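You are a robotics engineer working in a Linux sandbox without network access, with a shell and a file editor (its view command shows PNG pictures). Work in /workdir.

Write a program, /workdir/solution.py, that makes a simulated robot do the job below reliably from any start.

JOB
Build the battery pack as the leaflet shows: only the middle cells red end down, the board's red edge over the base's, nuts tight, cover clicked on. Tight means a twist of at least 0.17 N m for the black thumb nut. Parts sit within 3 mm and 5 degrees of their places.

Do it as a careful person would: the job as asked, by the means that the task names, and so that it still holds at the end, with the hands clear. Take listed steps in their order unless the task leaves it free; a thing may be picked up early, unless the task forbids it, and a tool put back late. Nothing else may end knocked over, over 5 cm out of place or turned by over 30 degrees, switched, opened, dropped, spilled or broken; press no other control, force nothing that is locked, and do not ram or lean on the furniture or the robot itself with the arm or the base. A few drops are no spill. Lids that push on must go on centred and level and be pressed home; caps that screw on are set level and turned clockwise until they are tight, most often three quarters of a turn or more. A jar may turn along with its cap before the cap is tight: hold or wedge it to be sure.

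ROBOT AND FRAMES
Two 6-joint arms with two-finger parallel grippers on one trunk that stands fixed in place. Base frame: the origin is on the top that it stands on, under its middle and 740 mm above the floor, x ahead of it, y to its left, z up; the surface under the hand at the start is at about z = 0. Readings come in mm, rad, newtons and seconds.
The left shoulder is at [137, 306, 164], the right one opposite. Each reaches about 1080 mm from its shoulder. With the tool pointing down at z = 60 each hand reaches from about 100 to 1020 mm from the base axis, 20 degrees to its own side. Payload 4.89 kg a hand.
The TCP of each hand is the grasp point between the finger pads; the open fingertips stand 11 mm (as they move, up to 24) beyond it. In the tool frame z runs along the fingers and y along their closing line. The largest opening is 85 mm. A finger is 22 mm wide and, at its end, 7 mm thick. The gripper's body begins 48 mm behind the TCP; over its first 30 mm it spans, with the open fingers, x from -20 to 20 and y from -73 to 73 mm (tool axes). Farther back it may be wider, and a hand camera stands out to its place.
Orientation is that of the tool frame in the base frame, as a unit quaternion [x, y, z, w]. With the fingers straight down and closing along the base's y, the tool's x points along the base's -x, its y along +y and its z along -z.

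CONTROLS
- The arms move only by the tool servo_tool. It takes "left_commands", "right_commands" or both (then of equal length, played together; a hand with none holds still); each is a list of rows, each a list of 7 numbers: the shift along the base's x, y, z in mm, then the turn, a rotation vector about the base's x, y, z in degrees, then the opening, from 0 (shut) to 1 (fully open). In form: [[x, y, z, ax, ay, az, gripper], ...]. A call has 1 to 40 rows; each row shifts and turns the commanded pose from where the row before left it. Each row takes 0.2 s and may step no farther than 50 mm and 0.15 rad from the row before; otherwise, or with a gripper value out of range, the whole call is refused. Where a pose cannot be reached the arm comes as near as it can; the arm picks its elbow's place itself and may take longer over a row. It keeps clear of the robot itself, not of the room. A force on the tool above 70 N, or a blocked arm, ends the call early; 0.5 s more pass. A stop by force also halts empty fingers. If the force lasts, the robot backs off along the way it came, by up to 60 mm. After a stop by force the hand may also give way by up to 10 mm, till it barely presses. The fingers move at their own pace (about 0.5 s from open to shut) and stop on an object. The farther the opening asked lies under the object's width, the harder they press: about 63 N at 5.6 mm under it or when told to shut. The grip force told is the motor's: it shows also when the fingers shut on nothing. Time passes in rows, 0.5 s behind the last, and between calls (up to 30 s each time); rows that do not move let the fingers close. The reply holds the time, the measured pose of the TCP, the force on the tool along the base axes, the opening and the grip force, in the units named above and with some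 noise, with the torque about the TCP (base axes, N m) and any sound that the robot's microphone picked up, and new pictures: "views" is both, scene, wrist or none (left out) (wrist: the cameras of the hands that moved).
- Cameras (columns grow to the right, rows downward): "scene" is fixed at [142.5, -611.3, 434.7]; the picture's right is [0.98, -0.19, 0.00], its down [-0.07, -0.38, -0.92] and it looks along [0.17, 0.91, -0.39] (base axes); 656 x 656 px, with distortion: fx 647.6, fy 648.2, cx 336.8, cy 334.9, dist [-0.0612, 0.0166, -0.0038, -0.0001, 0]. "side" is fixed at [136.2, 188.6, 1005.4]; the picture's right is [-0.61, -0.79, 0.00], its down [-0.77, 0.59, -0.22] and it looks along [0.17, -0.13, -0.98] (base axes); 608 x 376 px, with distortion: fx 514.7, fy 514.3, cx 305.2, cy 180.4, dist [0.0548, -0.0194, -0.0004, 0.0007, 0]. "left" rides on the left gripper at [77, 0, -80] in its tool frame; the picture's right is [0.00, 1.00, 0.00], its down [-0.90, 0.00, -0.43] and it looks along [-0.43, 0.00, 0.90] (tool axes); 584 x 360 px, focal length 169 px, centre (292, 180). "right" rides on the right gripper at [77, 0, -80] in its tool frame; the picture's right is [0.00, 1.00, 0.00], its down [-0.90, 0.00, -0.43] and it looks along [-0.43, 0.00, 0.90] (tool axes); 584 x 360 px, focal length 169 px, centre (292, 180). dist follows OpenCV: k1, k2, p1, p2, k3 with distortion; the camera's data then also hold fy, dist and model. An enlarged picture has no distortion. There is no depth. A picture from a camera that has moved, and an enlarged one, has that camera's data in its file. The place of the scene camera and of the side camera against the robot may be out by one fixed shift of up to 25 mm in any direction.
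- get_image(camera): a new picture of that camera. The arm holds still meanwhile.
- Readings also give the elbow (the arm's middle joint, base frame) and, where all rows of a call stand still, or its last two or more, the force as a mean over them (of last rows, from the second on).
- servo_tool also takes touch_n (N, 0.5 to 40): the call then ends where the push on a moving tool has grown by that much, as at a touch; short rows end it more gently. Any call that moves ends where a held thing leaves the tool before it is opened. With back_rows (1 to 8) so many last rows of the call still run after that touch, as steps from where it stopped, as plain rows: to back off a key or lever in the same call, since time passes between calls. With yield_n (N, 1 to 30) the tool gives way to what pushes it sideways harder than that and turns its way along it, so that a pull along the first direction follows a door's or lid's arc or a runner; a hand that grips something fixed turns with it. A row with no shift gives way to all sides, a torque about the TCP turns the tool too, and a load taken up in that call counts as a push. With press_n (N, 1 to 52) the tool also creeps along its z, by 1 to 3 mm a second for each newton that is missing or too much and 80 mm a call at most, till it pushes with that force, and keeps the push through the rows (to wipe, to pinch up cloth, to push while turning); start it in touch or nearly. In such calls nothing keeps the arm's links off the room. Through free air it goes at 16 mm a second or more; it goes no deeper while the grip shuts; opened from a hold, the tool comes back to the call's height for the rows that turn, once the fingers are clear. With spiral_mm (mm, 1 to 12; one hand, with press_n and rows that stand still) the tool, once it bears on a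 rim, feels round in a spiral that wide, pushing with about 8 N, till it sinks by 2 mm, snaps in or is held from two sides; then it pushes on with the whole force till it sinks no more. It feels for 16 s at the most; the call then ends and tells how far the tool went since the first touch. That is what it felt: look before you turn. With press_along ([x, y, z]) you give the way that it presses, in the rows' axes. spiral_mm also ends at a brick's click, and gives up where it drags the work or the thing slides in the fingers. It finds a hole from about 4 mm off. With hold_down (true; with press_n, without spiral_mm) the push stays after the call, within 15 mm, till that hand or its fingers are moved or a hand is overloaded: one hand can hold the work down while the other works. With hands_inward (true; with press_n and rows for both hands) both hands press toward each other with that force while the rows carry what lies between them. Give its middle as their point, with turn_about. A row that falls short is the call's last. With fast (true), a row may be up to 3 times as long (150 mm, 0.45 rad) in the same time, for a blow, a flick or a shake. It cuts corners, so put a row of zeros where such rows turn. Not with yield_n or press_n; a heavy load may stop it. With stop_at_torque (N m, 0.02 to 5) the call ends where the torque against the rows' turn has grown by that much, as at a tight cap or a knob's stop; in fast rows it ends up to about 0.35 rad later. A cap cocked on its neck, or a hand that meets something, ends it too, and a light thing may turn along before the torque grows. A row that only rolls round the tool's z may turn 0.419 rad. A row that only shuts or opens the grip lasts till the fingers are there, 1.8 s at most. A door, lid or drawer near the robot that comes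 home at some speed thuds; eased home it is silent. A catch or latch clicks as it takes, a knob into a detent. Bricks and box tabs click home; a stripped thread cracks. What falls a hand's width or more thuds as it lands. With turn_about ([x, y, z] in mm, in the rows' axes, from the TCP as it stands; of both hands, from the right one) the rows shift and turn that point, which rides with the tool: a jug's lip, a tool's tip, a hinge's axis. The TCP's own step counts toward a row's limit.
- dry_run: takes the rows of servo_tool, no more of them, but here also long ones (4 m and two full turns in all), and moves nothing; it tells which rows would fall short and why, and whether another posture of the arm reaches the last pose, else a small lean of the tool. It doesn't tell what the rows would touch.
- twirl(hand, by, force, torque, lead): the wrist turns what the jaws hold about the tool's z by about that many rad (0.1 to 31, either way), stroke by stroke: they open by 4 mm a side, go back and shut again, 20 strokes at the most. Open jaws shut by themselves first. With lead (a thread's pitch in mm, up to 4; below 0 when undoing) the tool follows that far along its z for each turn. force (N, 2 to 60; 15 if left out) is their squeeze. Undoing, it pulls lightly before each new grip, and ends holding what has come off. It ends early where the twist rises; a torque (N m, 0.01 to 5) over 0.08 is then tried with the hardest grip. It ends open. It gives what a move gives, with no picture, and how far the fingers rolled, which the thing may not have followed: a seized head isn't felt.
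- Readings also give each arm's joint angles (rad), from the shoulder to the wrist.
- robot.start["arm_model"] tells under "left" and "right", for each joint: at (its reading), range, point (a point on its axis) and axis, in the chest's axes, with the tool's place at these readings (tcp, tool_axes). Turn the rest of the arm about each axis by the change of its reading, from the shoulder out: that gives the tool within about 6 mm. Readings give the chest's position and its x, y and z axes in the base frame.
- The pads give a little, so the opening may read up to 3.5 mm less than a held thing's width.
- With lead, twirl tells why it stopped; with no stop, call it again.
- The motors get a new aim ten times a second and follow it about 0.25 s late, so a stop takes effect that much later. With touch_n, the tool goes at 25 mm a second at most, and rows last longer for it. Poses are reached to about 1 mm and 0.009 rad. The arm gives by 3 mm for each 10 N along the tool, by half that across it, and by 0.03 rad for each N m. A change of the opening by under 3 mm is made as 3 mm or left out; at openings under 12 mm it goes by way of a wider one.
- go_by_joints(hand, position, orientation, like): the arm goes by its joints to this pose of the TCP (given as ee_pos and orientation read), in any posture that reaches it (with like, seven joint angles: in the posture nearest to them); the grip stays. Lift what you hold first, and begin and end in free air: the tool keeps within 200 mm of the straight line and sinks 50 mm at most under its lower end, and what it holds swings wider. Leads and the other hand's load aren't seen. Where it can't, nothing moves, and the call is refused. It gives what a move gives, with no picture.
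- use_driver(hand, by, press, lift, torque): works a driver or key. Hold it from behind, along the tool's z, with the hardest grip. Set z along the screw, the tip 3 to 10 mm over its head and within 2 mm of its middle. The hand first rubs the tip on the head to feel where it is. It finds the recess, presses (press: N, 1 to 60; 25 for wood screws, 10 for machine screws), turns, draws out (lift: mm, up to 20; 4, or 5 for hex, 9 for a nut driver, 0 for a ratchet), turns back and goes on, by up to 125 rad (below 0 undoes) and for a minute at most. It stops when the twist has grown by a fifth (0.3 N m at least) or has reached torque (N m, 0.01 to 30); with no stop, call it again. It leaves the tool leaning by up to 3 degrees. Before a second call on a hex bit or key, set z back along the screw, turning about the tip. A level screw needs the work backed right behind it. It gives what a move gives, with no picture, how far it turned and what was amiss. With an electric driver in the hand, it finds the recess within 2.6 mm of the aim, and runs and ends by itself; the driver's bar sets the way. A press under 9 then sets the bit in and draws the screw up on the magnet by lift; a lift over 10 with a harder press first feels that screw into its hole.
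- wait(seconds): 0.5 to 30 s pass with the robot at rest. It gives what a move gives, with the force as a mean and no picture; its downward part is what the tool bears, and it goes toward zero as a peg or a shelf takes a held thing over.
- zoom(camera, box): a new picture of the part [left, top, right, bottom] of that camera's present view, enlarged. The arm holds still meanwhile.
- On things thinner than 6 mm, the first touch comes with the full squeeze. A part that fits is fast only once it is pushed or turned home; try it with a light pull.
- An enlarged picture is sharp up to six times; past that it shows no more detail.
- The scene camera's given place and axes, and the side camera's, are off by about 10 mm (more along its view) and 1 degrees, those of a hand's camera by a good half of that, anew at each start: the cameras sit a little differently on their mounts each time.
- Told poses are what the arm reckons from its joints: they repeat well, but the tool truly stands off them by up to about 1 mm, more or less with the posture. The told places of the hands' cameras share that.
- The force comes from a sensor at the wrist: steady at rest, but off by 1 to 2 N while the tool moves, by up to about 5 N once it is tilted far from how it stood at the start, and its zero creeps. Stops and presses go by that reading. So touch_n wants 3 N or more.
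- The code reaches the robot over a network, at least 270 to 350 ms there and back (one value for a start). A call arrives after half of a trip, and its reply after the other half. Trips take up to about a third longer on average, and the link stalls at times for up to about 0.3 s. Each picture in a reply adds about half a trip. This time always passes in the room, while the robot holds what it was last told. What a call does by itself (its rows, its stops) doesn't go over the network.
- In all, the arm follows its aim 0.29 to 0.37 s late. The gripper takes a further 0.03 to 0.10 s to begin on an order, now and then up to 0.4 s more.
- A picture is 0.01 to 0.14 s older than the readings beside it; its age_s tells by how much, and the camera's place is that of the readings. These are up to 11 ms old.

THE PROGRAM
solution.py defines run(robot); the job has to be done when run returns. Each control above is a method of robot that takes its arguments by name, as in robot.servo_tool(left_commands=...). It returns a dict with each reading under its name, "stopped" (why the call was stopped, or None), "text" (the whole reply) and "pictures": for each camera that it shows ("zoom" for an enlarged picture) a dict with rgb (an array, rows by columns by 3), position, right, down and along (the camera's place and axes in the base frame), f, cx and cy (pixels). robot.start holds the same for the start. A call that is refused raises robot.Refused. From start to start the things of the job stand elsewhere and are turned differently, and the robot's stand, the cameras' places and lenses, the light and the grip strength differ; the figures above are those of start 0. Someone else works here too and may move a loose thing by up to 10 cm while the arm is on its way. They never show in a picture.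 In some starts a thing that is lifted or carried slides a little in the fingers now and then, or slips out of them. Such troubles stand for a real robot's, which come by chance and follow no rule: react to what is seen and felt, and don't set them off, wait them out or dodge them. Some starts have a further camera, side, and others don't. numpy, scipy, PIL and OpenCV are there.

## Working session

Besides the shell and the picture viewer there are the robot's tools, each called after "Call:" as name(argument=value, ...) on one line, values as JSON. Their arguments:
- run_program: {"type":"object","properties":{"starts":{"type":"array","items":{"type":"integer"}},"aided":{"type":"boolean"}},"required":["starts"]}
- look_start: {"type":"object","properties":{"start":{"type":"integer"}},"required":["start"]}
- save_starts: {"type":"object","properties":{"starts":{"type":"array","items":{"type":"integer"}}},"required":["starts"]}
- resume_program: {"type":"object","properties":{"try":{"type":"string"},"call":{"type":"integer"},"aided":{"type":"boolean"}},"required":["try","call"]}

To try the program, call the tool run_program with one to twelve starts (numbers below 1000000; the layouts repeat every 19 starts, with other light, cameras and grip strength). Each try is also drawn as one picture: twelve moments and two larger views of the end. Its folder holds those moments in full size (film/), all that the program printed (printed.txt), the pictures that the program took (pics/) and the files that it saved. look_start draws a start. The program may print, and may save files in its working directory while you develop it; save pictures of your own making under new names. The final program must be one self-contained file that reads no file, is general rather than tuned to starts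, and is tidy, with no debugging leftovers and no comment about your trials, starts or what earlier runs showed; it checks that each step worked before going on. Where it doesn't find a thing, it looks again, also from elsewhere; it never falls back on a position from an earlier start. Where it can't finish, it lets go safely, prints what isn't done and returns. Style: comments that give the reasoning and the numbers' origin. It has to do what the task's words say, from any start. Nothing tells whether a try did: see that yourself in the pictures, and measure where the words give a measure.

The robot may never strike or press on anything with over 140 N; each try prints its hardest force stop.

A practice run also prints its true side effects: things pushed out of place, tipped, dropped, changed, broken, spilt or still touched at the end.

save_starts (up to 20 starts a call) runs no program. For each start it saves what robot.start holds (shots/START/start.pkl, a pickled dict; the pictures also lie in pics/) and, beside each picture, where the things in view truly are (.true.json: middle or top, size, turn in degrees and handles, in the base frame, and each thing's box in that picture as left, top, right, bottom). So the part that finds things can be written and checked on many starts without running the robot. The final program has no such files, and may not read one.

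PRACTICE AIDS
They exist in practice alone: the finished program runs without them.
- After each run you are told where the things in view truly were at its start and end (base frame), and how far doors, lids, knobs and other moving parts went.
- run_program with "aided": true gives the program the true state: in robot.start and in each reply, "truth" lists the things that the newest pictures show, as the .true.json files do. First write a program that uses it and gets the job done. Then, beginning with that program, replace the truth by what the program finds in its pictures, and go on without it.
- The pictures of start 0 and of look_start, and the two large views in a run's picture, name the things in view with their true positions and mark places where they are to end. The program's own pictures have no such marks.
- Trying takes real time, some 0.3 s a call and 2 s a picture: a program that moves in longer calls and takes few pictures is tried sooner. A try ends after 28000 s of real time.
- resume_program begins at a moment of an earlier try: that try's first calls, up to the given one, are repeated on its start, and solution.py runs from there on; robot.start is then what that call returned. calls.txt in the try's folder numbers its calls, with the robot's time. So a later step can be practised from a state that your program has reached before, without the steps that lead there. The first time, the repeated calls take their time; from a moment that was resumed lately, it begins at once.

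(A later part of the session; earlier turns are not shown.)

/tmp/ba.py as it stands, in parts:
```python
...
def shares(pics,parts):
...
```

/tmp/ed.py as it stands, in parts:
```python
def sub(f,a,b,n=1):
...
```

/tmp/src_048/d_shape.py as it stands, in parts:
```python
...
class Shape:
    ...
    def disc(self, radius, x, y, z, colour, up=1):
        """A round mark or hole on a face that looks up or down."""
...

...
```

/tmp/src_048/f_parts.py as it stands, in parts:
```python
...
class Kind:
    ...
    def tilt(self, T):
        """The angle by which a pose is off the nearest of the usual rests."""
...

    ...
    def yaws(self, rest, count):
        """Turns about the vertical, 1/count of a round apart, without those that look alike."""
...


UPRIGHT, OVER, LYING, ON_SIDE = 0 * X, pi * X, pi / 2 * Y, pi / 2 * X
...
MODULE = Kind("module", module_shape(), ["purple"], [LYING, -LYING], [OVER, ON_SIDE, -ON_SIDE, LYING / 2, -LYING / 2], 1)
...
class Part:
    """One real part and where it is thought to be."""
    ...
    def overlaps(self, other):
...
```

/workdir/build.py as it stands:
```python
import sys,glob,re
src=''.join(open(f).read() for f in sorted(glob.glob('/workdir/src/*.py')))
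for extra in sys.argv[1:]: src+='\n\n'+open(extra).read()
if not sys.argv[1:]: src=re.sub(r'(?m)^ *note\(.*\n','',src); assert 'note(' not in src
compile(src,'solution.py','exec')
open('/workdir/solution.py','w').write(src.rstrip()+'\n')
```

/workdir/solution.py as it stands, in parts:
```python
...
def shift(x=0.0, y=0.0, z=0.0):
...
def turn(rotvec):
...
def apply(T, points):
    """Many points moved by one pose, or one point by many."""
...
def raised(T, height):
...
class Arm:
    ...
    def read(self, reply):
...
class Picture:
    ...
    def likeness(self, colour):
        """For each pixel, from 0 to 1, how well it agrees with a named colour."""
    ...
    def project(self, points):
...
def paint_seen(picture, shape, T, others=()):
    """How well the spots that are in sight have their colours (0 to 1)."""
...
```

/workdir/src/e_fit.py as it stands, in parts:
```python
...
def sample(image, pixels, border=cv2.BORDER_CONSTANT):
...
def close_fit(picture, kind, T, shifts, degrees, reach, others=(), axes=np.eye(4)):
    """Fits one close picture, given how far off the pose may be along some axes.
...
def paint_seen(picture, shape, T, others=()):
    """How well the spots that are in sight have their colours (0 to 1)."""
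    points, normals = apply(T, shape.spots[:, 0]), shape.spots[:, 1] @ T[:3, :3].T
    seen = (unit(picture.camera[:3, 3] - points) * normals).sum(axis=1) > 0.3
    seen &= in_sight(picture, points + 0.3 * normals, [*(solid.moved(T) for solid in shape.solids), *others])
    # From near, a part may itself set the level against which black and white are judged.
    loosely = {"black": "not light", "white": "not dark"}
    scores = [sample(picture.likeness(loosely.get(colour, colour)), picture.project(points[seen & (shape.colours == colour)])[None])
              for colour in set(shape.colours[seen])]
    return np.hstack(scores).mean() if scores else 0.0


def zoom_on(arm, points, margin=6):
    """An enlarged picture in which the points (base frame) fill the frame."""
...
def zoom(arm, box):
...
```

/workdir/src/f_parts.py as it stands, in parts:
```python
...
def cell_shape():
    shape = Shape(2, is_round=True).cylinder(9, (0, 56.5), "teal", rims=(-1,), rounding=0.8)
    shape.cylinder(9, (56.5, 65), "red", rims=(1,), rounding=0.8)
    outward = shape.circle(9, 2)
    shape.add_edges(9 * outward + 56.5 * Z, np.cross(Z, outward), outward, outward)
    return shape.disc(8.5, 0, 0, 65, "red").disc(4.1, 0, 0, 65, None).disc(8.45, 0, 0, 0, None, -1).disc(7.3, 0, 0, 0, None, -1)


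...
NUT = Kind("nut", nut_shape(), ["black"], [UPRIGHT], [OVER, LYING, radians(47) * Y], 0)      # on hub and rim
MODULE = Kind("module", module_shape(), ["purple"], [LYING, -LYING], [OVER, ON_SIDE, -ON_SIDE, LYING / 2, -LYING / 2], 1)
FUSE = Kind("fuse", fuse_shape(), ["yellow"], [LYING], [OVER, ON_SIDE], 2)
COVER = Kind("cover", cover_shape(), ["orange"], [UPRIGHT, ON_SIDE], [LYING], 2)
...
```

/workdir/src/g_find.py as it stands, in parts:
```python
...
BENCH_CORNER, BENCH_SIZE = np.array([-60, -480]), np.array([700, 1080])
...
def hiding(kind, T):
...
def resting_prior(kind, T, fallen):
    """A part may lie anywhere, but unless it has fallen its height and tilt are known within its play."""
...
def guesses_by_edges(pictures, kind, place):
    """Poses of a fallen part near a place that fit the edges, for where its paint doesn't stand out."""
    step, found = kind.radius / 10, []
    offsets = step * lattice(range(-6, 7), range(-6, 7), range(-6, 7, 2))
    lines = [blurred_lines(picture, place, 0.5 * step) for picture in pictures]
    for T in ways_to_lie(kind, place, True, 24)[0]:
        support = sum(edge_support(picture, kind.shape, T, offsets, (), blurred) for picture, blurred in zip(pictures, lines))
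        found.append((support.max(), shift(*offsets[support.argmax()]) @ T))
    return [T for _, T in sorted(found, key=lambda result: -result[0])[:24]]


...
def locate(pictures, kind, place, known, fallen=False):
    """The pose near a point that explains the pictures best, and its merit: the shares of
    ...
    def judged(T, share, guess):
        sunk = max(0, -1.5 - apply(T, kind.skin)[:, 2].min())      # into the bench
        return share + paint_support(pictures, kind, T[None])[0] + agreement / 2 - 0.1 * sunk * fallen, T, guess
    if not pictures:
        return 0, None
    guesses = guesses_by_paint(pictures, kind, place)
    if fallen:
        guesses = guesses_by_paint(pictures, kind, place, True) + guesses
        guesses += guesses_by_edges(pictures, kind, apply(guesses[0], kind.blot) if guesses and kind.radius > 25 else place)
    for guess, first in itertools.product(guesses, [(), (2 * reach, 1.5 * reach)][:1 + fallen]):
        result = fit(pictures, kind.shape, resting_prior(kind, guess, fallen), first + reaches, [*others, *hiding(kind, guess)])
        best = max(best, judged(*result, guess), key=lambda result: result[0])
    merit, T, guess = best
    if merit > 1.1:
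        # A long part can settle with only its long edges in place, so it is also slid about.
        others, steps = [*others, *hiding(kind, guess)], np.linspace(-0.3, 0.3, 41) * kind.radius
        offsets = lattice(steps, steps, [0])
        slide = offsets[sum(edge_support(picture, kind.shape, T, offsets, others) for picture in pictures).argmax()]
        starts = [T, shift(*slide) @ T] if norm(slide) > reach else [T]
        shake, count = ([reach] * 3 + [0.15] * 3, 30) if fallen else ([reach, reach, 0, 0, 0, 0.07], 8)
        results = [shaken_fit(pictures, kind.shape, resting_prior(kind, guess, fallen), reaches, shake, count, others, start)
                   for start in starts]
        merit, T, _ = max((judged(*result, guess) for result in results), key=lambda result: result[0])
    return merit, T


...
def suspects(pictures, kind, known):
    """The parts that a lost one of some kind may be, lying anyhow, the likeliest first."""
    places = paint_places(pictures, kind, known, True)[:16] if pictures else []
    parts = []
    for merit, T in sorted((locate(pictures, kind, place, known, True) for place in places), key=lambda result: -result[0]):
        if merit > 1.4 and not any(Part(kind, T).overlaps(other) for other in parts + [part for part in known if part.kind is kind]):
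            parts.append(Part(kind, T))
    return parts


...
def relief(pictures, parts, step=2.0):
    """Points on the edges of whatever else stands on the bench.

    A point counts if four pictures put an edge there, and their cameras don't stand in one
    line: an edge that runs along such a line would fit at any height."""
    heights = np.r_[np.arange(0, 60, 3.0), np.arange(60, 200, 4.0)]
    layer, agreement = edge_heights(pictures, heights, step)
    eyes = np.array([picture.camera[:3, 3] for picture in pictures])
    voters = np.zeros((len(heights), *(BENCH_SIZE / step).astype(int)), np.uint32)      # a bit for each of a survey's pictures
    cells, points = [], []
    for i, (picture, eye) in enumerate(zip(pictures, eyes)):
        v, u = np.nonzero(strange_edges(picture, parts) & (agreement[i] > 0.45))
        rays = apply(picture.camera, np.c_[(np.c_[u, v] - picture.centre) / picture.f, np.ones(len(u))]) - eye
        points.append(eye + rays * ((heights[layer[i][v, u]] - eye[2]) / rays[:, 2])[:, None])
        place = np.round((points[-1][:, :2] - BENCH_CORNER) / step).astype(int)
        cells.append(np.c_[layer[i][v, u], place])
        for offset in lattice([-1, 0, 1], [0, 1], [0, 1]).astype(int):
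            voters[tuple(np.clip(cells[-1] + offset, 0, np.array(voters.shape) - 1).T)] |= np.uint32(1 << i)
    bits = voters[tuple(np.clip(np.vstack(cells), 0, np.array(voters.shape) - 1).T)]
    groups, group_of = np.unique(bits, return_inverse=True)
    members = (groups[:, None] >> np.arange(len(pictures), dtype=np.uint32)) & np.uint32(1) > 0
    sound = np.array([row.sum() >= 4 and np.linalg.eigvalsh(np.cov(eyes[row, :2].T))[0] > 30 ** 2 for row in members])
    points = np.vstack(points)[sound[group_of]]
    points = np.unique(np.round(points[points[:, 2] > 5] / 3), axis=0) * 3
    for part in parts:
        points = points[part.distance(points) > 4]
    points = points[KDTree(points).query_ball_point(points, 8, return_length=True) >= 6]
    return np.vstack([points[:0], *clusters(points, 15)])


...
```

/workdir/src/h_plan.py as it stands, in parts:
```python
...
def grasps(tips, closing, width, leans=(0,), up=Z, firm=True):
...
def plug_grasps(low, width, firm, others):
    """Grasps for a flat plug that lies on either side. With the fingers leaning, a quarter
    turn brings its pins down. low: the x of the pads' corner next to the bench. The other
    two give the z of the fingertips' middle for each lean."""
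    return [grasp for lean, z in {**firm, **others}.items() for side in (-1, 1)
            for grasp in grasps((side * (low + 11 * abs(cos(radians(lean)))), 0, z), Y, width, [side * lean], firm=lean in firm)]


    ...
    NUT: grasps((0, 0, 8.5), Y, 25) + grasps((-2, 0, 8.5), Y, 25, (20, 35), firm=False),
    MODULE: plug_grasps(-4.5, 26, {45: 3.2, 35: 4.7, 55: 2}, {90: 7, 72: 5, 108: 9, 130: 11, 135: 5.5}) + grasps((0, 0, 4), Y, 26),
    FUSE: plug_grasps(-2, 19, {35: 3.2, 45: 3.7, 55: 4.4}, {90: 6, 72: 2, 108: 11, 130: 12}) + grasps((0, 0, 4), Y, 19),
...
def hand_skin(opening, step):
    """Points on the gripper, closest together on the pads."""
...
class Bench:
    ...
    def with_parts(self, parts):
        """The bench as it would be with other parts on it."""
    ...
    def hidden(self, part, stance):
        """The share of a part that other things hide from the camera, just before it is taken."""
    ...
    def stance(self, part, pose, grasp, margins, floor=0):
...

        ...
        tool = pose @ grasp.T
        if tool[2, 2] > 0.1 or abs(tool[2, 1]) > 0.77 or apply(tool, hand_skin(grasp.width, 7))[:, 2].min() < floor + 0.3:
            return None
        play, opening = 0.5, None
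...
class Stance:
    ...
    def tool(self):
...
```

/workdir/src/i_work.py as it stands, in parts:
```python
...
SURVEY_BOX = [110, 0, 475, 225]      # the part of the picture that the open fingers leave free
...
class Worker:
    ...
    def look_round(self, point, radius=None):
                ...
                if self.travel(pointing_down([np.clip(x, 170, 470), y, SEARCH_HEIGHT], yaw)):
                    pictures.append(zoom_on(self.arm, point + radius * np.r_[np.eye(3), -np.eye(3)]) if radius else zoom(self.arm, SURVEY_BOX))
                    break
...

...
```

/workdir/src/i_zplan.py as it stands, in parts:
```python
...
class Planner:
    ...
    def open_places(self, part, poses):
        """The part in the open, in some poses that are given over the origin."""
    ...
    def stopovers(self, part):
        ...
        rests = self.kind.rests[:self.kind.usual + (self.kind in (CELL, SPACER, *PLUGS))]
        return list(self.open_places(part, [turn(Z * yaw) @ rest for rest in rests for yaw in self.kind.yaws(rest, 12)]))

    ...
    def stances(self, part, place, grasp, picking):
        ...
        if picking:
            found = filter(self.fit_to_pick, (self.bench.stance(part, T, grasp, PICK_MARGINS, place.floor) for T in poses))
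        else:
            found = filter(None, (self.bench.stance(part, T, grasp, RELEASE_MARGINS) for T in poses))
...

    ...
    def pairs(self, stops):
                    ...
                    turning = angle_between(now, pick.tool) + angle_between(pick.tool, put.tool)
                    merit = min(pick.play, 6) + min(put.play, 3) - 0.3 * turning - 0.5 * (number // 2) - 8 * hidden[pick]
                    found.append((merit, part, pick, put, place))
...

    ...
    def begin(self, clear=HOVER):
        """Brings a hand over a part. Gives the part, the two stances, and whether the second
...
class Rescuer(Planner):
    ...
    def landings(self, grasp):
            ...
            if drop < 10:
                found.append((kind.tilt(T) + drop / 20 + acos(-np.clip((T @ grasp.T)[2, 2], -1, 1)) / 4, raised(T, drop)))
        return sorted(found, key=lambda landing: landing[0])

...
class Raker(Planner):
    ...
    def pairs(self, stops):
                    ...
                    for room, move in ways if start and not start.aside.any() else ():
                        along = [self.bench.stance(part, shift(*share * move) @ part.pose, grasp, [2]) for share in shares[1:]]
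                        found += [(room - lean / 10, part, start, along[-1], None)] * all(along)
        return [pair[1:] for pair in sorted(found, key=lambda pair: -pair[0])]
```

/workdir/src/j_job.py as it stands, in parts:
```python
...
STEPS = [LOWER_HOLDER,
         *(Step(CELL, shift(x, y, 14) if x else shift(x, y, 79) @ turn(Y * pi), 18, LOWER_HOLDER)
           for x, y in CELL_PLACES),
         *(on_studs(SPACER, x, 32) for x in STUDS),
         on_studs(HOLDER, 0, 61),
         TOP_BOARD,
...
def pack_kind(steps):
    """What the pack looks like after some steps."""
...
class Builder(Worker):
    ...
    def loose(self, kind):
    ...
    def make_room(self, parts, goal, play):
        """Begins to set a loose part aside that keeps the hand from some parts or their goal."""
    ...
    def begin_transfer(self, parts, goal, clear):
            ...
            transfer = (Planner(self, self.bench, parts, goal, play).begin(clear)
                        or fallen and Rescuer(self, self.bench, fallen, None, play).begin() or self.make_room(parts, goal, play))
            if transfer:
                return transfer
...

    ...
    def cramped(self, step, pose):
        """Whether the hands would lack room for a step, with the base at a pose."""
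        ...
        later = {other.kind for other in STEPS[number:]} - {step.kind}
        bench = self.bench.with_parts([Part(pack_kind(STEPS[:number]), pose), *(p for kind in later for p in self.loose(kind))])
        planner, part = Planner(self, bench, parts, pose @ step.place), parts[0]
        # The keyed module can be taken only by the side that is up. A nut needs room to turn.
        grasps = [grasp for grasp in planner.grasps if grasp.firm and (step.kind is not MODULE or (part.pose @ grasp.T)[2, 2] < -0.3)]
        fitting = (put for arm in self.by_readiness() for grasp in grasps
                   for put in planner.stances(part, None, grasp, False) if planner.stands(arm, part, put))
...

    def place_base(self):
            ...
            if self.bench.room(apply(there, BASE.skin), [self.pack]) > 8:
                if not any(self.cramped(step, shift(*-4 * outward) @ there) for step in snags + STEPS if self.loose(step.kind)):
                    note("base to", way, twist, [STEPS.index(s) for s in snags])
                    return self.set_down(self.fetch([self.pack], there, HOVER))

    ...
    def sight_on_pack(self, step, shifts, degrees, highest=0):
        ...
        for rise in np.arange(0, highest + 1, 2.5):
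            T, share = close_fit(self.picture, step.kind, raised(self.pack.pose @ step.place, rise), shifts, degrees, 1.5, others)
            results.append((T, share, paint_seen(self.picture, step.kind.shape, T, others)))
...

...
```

```bash
cd /workdir && cp solution.py /tmp/before.py && cat > /tmp/a.py <<'E'
exec(open('/tmp/ed.py').read())
sub('e_fit.py','''    scores = [sample(picture.likeness(loosely.get(colour, colour)), picture.project(points[seen & (shape.colours == colour)])[None])
''','''    scores = [sample(picture.likeness(loosely.get(colour, colour)),
                     picture.project(points[seen & (shape.colours == colour)])[None])
''')
sub('f_parts.py','''    return shape.disc(8.5, 0, 0, 65, "red").disc(4.1, 0, 0, 65, None).disc(8.45, 0, 0, 0, None, -1).disc(7.3, 0, 0, 0, None, -1)''',
'''    shape.disc(8.5, 0, 0, 65, "red").disc(4.1, 0, 0, 65, None)
    return shape.disc(8.45, 0, 0, 0, None, -1).disc(7.3, 0, 0, 0, None, -1)''')
sub('f_parts.py','''["purple"], [LYING, -LYING], [OVER,''','''["purple"], [LYING, -LYING],
              [OVER,''')
sub('g_find.py','''offsets, (), blurred) for picture, blurred in zip(pictures, lines))''','''offsets, (), blurred)
                      for picture, blurred in zip(pictures, lines))''')
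sub('g_find.py','''        guesses += guesses_by_edges(pictures, kind, apply(guesses[0], kind.blot) if guesses and kind.radius > 25 else place)''',
'''        middle = apply(guesses[0], kind.blot) if guesses and kind.radius > 25 else place
        guesses += guesses_by_edges(pictures, kind, middle)''')
sub('g_find.py','''first + reaches, [*others, *hiding(kind, guess)])''','''first + reaches,
                     [*others, *hiding(kind, guess)])''')
sub('g_find.py','''resting_prior(kind, guess, fallen), reaches, shake, count, others, start)''','''resting_prior(kind, guess, fallen),
                              reaches, shake, count, others, start)''')
sub('g_find.py','''    for merit, T in sorted((locate(pictures, kind, place, known, True) for place in places), key=lambda result: -result[0]):
        if merit > 1.4 and not any(Part(kind, T).overlaps(other) for other in parts + [part for part in known if part.kind is kind]):''',
'''    results = [locate(pictures, kind, place, known, True) for place in places]
    alike = [part for part in known if part.kind is kind]
    for merit, T in sorted(results, key=lambda result: -result[0]):
        if merit > 1.4 and not any(Part(kind, T).overlaps(other) for other in parts + alike):''')
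sub('g_find.py','''    voters = np.zeros((len(heights), *(BENCH_SIZE / step).astype(int)), np.uint32)      # a bit for each of a survey's pictures''',
'''    voters = np.zeros((len(heights), *(BENCH_SIZE / step).astype(int)), np.uint32)      # a bit for each picture''')
sub('h_plan.py','''            for grasp in grasps((side * (low + 11 * abs(cos(radians(lean)))), 0, z), Y, width, [side * lean], firm=lean in firm)]''',
'''            for grasp in grasps((side * (low + 11 * abs(cos(radians(lean)))), 0, z), Y, width, [side * lean],
                                firm=lean in firm)]''')
sub('h_plan.py','''    MODULE: plug_grasps(-4.5, 26, {45: 3.2, 35: 4.7, 55: 2}, {90: 7, 72: 5, 108: 9, 130: 11, 135: 5.5}) + grasps((0, 0, 4), Y, 26),''',
'''    MODULE: (plug_grasps(-4.5, 26, {45: 3.2, 35: 4.7, 55: 2}, {90: 7, 72: 5, 108: 9, 130: 11, 135: 5.5})
             + grasps((0, 0, 4), Y, 26)),''')
sub('h_plan.py','''        if tool[2, 2] > 0.1 or abs(tool[2, 1]) > 0.77 or apply(tool, hand_skin(grasp.width, 7))[:, 2].min() < floor + 0.3:''',
'''        if (tool[2, 2] > 0.1 or abs(tool[2, 1]) > 0.77
                or apply(tool, hand_skin(grasp.width, 7))[:, 2].min() < floor + 0.3):''')
sub('i_work.py','''                    pictures.append(zoom_on(self.arm, point + radius * np.r_[np.eye(3), -np.eye(3)]) if radius else zoom(self.arm, SURVEY_BOX))''',
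'''                    around = point + radius * np.r_[np.eye(3), -np.eye(3)]
                    pictures.append(zoom_on(self.arm, around) if radius else zoom(self.arm, SURVEY_BOX))''')
sub('i_zplan.py','''        return list(self.open_places(part, [turn(Z * yaw) @ rest for rest in rests for yaw in self.kind.yaws(rest, 12)]))''',
'''        turned = [turn(Z * yaw) @ rest for rest in rests for yaw in self.kind.yaws(rest, 12)]
        return list(self.open_places(part, turned))''')
sub('i_zplan.py','''            found = filter(self.fit_to_pick, (self.bench''','''            found = filter(self.fit_to_pick,
                           (self.bench''')
sub('i_zplan.py','''                    merit = min(pick.play, 6) + min(put.play, 3) - 0.3 * turning - 0.5 * (number // 2) - 8 * hidden[pick]''',
'''                    merit = (min(pick.play, 6) + min(put.play, 3)
                             - 0.3 * turning - 0.5 * (number // 2) - 8 * hidden[pick])''')
sub('i_zplan.py','''                found.append((kind.tilt(T) + drop / 20 + acos(-np.clip((T @ grasp.T)[2, 2], -1, 1)) / 4, raised(T, drop)))''',
'''                lean = acos(-np.clip((T @ grasp.T)[2, 2], -1, 1))
                found.append((kind.tilt(T) + drop / 20 + lean / 4, raised(T, drop)))''')
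sub('i_zplan.py','''@ part.pose, grasp, [2]) for share in shares[1:]]''','''@ part.pose, grasp, [2])
                                 for share in shares[1:]]''')
sub('j_job.py','''None, play).begin() or self.make_room(parts, goal, play))''','''None, play).begin()
                        or self.make_room(parts, goal, play))''')
sub('j_job.py','''        bench = self.bench.with_parts([Part(pack_kind(STEPS[:number]), pose), *(p for kind in later for p in self.loose(kind))])''',
'''        waiting = [part for kind in later for part in self.loose(kind)]
        bench = self.bench.with_parts([Part(pack_kind(STEPS[:number]), pose), *waiting])''')
sub('j_job.py','''        grasps = [grasp for grasp in planner.grasps if grasp.firm and (''','''        grasps = [grasp for grasp in planner.grasps
                  if grasp.firm and (''')
sub('j_job.py','''                if not any(self.cramped(step, shift(*-4 * outward) @ there) for step in snags + STEPS if self.loose(step.kind)):''',
'''                if not any(self.cramped(step, shift(*-4 * outward) @ there)
                           for step in snags + STEPS if self.loose(step.kind)):''')
sub('j_job.py','''            T, share = close_fit(self.picture, step.kind, raised(self.pack.pose @ step.place, rise), shifts, degrees, 1.5, others)''',
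'''            guess = raised(self.pack.pose @ step.place, rise)
            T, share = close_fit(self.picture, step.kind, guess, shifts, degrees, 1.5, others)''')
E
python - < /tmp/a.py; python build.py; awk 'length>120' solution.py | wc -l; grep -n "def disc" -A8 src/d_shape.py; sed -n 108,128p src/i_work.py; sed -n 138,152p src/i_zplan.py; sed -n 150,166p src/g_find.py; sed -n 198,212p src/g_find.py; sed -n 25,33p src/i_zplan.py
```

```text
1
139:    def disc(self, radius, x, y, z, colour, up=1):
140-        """A round mark or hole on a face that looks up or down."""
141-        self.uncolour(rod(radius, (z - 1, z + 1), x, y))
142-        outward = self.circle(radius, self.step)
143-        self.add_edges([x, y, z] + radius * outward, np.cross(Z, outward), up * Z, up * Z)
144-        self.add_spots([x, y, z] + 0.75 * radius * outward[::3], up * Z, colour)
145-        return self
146-
147-    def patch(self, x, y, z, normal, colour):
            own = [picture for picture in pictures if picture.arm is arm]
            arm.cast = colour_cast(own) if len(own) > 4 else arm.cast
        return pictures

    def look_round(self, point, radius=None):
        """Pictures from five places: of the bench round a point, or close ones of a ball there."""
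        pictures = []
        if point[1] * self.arm.sign < -250:
            self.use(self.by_readiness()[1])
        self.arm.opening = FULL_OPENING
        for offset in CLOSE_ROUND if radius else WIDE_ROUND:
            x, y = point[:2] + offset
            for yaw in (0, pi / 2, -pi / 2):
                if self.travel(pointing_down([np.clip(x, 170, 470), y, SEARCH_HEIGHT], yaw)):
                    around = point + radius * np.r_[np.eye(3), -np.eye(3)]
                    pictures.append(zoom_on(self.arm, around) if radius else zoom(self.arm, SURVEY_BOX))
                    break
        return pictures

    def lose(self, part, why, fallen=False):
        """Notes that a part has to be searched for, and gives the trouble to raise. It is
    can turn it. If that is not all the way, it tips over by itself as it is let go of."""

    def landings(self, grasp):
        """The poses over the origin in which a part that is held so can be left, each with how
        bad that is: by its tilt, its drop where the fingers touch down first, and the hand's lean."""
        kind, found = self.kind, []
        for lean, cant in itertools.product(range(-70, 71, 10), (0, 35, -35)):
            T = turn(X * radians(cant)) @ turn(Y * radians(180 + lean)) @ inv(grasp.T)
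            T = kind.rested(T) if kind.tilt(T) < 0.3 else T
            T = shift(*-apply(T, kind.middle)[:2], -apply(T, kind.skin)[:, 2].min()) @ T
            drop = max(0, 0.4 - apply(T @ grasp.T, hand_skin(grasp.width + RELEASE_MARGINS[0], 7))[:, 2].min(),
                       0.4 - apply(T @ grasp.T, hand_skin(grasp.width, 7))[:, 2].min())
            if drop < 10:
                lean = acos(-np.clip((T @ grasp.T)[2, 2], -1, 1))
                found.append((kind.tilt(T) + drop / 20 + lean / 4, raised(T, drop)))

    def judged(T, share, guess):
        sunk = max(0, -1.5 - apply(T, kind.skin)[:, 2].min())      # into the bench
        return share + paint_support(pictures, kind, T[None])[0] + agreement / 2 - 0.1 * sunk * fallen, T, guess
    if not pictures:
        return 0, None
    guesses = guesses_by_paint(pictures, kind, place)
    if fallen:
        guesses = guesses_by_paint(pictures, kind, place, True) + guesses
        middle = apply(guesses[0], kind.blot) if guesses and kind.radius > 25 else place
        guesses += guesses_by_edges(pictures, kind, middle)
    for guess, first in itertools.product(guesses, [(), (2 * reach, 1.5 * reach)][:1 + fallen]):
        result = fit(pictures, kind.shape, resting_prior(kind, guess, fallen), first + reaches,
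                     [*others, *hiding(kind, guess)])
        best = max(best, judged(*result, guess), key=lambda result: result[0])
    merit, T, guess = best
    if merit > 1.1:
                    parts.append(part)
    return parts[:count]


def suspects(pictures, kind, known):
    """The parts that a lost one of some kind may be, lying anyhow, the likeliest first."""
    places = paint_places(pictures, kind, known, True)[:16] if pictures else []
    parts = []
    results = [locate(pictures, kind, place, known, True) for place in places]
    alike = [part for part in known if part.kind is kind]
    for merit, T in sorted(results, key=lambda result: -result[0]):
        if merit > 1.4 and not any(Part(kind, T).overlaps(other) for other in parts + alike):
            parts.append(Part(kind, T))
    return parts

        return (place for place in places if self.bench.room(place.skin, [part]) > 8
                and all(sweep.distance(place.skin).min() > 0 for sweep in SHOULDER_SWEEPS))

    def stopovers(self, part):
        """The part as it could be set down: as usual, or in the steadiest of its other rests."""
        rests = self.kind.rests[:self.kind.usual + (self.kind in (CELL, SPACER, *PLUGS))]
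        turned = [turn(Z * yaw) @ rest for rest in rests for yaw in self.kind.yaws(rest, 12)]
        return list(self.open_places(part, turned))
```

```bash
cd /workdir && cat > /tmp/a.py <<'E'
exec(open('/tmp/ed.py').read())
sub('i_work.py','''                    around = point + radius * np.r_[np.eye(3), -np.eye(3)]
                    pictures.append(zoom_on(self.arm, around) if radius else zoom(self.arm, SURVEY_BOX))''',
'''                    pictures.append(zoom_on(self.arm, point + radius * np.r_[np.eye(3), -np.eye(3)]) if radius
                                    else zoom(self.arm, SURVEY_BOX))''')
sub('i_zplan.py','''                lean = acos(-np.clip((T @ grasp.T)[2, 2], -1, 1))
                found.append((kind.tilt(T) + drop / 20 + lean / 4,''','''                slant = acos(-np.clip((T @ grasp.T)[2, 2], -1, 1))
                found.append((kind.tilt(T) + drop / 20 + slant / 4,''')
E
python - < /tmp/a.py; python build.py; awk 'length>120' solution.py; diff /tmp/before.py solution.py | grep '^>' ; grep -n "^def \(turned\|middle\|results\|alike\|waiting\|guess\|reaches\|slant\)" solution.py; sed -n 140,150p src/g_find.py; sed -n 166,178p src/g_find.py
```

```text
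                if slid_share > max(share, first + 0.1) and paint_seen(picture, part.kind.shape, slid, others) > paint - 0.05:
>     reaches = (reach, 0.6 * reach, min(0.7, 0.6 * reach), 0.4)
>     fitted, share = shaken_fit([picture], kind.shape, prior, reaches, shake, 5, others)
>     scores = [sample(picture.likeness(loosely.get(colour, colour)),
>                      picture.project(points[seen & (shape.colours == colour)])[None])
>     shape.disc(8.5, 0, 0, 65, "red").disc(4.1, 0, 0, 65, None)
>     return shape.disc(8.45, 0, 0, 0, None, -1).disc(7.3, 0, 0, 0, None, -1)
> MODULE = Kind("module", module_shape(), ["purple"], [LYING, -LYING],
>               [OVER, ON_SIDE, -ON_SIDE, LYING / 2, -LYING / 2], 1)
>         support = sum(edge_support(picture, kind.shape, T, offsets, (), blurred)
>                       for picture, blurred in zip(pictures, lines))
>         middle = apply(guesses[0], kind.blot) if guesses and kind.radius > 25 else place
>         guesses += guesses_by_edges(pictures, kind, middle)
>         result = fit(pictures, kind.shape, resting_prior(kind, guess, fallen), first + reaches,
>                      [*others, *hiding(kind, guess)])
>         results = [shaken_fit(pictures, kind.shape, resting_prior(kind, guess, fallen),
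>                               reaches, shake, count, others, start)
>     results = [locate(pictures, kind, place, known, True) for place in places]
>     alike = [part for part in known if part.kind is kind]
>     for merit, T in sorted(results, key=lambda result: -result[0]):
>         if merit > 1.4 and not any(Part(kind, T).overlaps(other) for other in parts + alike):
>     voters = np.zeros((len(heights), *(BENCH_SIZE / step).astype(int)), np.uint32)      # a bit for each picture
>             for grasp in grasps((side * (low + 11 * abs(cos(radians(lean)))), 0, z), Y, width, [side * lean],
>                                 firm=lean in firm)]
>     MODULE: (plug_grasps(-4.5, 26, {45: 3.2, 35: 4.7, 55: 2}, {90: 7, 72: 5, 108: 9, 130: 11, 135: 5.5})
>              + grasps((0, 0, 4), Y, 26)),
>         if (tool[2, 2] > 0.1 or abs(tool[2, 1]) > 0.77
>                 or apply(tool, hand_skin(grasp.width, 7))[:, 2].min() < floor + 0.3):
>                     pictures.append(zoom_on(self.arm, point + radius * np.r_[np.eye(3), -np.eye(3)]) if radius
>                                     else zoom(self.arm, SURVEY_BOX))
>         turned = [turn(Z * yaw) @ rest for rest in rests for yaw in self.kind.yaws(rest, 12)]
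>         return list(self.open_places(part, turned))
>             found = filter(self.fit_to_pick,
>                            (self.bench.stance(part, T, grasp, PICK_MARGINS, place.floor) for T in poses))
>                     merit = (min(pick.play, 6) + min(put.play, 3)
>                              - 0.3 * turning - 0.5 * (number // 2) - 8 * hidden[pick])
>                 slant = acos(-np.clip((T @ grasp.T)[2, 2], -1, 1))
>                 found.append((kind.tilt(T) + drop / 20 + slant / 4, raised(T, drop)))
>                         along = [self.bench.stance(part, shift(*share * move) @ part.pose, grasp, [2])
>                                  for share in shares[1:]]
>                         or fallen and Rescuer(self, self.bench, fallen, None, play).begin()
>                         or self.make_room(parts, goal, play))
>         waiting = [part for kind in later for part in self.loose(kind)]
>         bench = self.bench.with_parts([Part(pack_kind(STEPS[:number]), pose), *waiting])
>         grasps = [grasp for grasp in planner.grasps
>                   if grasp.firm and (step.kind is not MODULE or (part.pose @ grasp.T)[2, 2] < -0.3)]
>                 if not any(self.cramped(step, shift(*-4 * outward) @ there)
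>                            for step in snags + STEPS if self.loose(step.kind)):
>             guess = raised(self.pack.pose @ step.place, rise)
>             T, share = close_fit(self.picture, step.kind, guess, shifts, degrees, 1.5, others)
1246:def guesses_by_edges(pictures, kind, place):
1258:def guesses_by_paint(pictures, kind, place, fallen=False):
    return [T for T, _ in distinct]


def locate(pictures, kind, place, known, fallen=False):
    """The pose near a point that explains the pictures best, and its merit: the shares of
    edges met and of paint found, and half the share of views that agree (2.5 at most)."""
    pictures, agreement = best_views(pictures, kind, place)
    others = [part.solids[0] for part in known if norm(part.middle - place) < 200]
    reach = np.clip(kind.radius / 15, 1.5, 4)
    reaches, best = (reach, 0.6 * reach, 0.3 * reach, 0.5), (0, None, None)

    if merit > 1.1:
        # A long part can settle with only its long edges in place, so it is also slid about.
        others, steps = [*others, *hiding(kind, guess)], np.linspace(-0.3, 0.3, 41) * kind.radius
        offsets = lattice(steps, steps, [0])
        slide = offsets[sum(edge_support(picture, kind.shape, T, offsets, others) for picture in pictures).argmax()]
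        starts = [T, shift(*slide) @ T] if norm(slide) > reach else [T]
        shake, count = ([reach] * 3 + [0.15] * 3, 30) if fallen else ([reach, reach, 0, 0, 0, 0.07], 8)
        results = [shaken_fit(pictures, kind.shape, resting_prior(kind, guess, fallen),
                              reaches, shake, count, others, start)
                   for start in starts]
        merit, T, _ = max((judged(*result, guess) for result in results), key=lambda result: result[0])
    return merit, T
```

```bash
cd /workdir && cat > /tmp/a.py <<'E'
exec(open('/tmp/ed.py').read())
sub('i_work.py','''                if slid_share > max(share, first + 0.1) and paint_seen(picture, part.kind.shape, slid, others) > paint - 0.05:''',
'''                if (slid_share > max(share, first + 0.1)
                        and paint_seen(picture, part.kind.shape, slid, others) > paint - 0.05):''')
E
python - < /tmp/a.py; python build.py; awk 'length>120' solution.py; OMP_NUM_THREADS=1 python -c "
import solution; print(len(solution.STEPS))"; cp solution.py /tmp/final_050.py; rm -rf /tmp/src_050; cp -r src /tmp/src_050; df -h /workdir | tail -1; du -sh runs; free -m
```

```text
16
/dev/vda        252G   18G   64G  22% /
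16G	runs
               total        used        free      shared  buff/cache   available
Mem:            3984         427        3309          13         505        3557
Swap:              0           0           0
```

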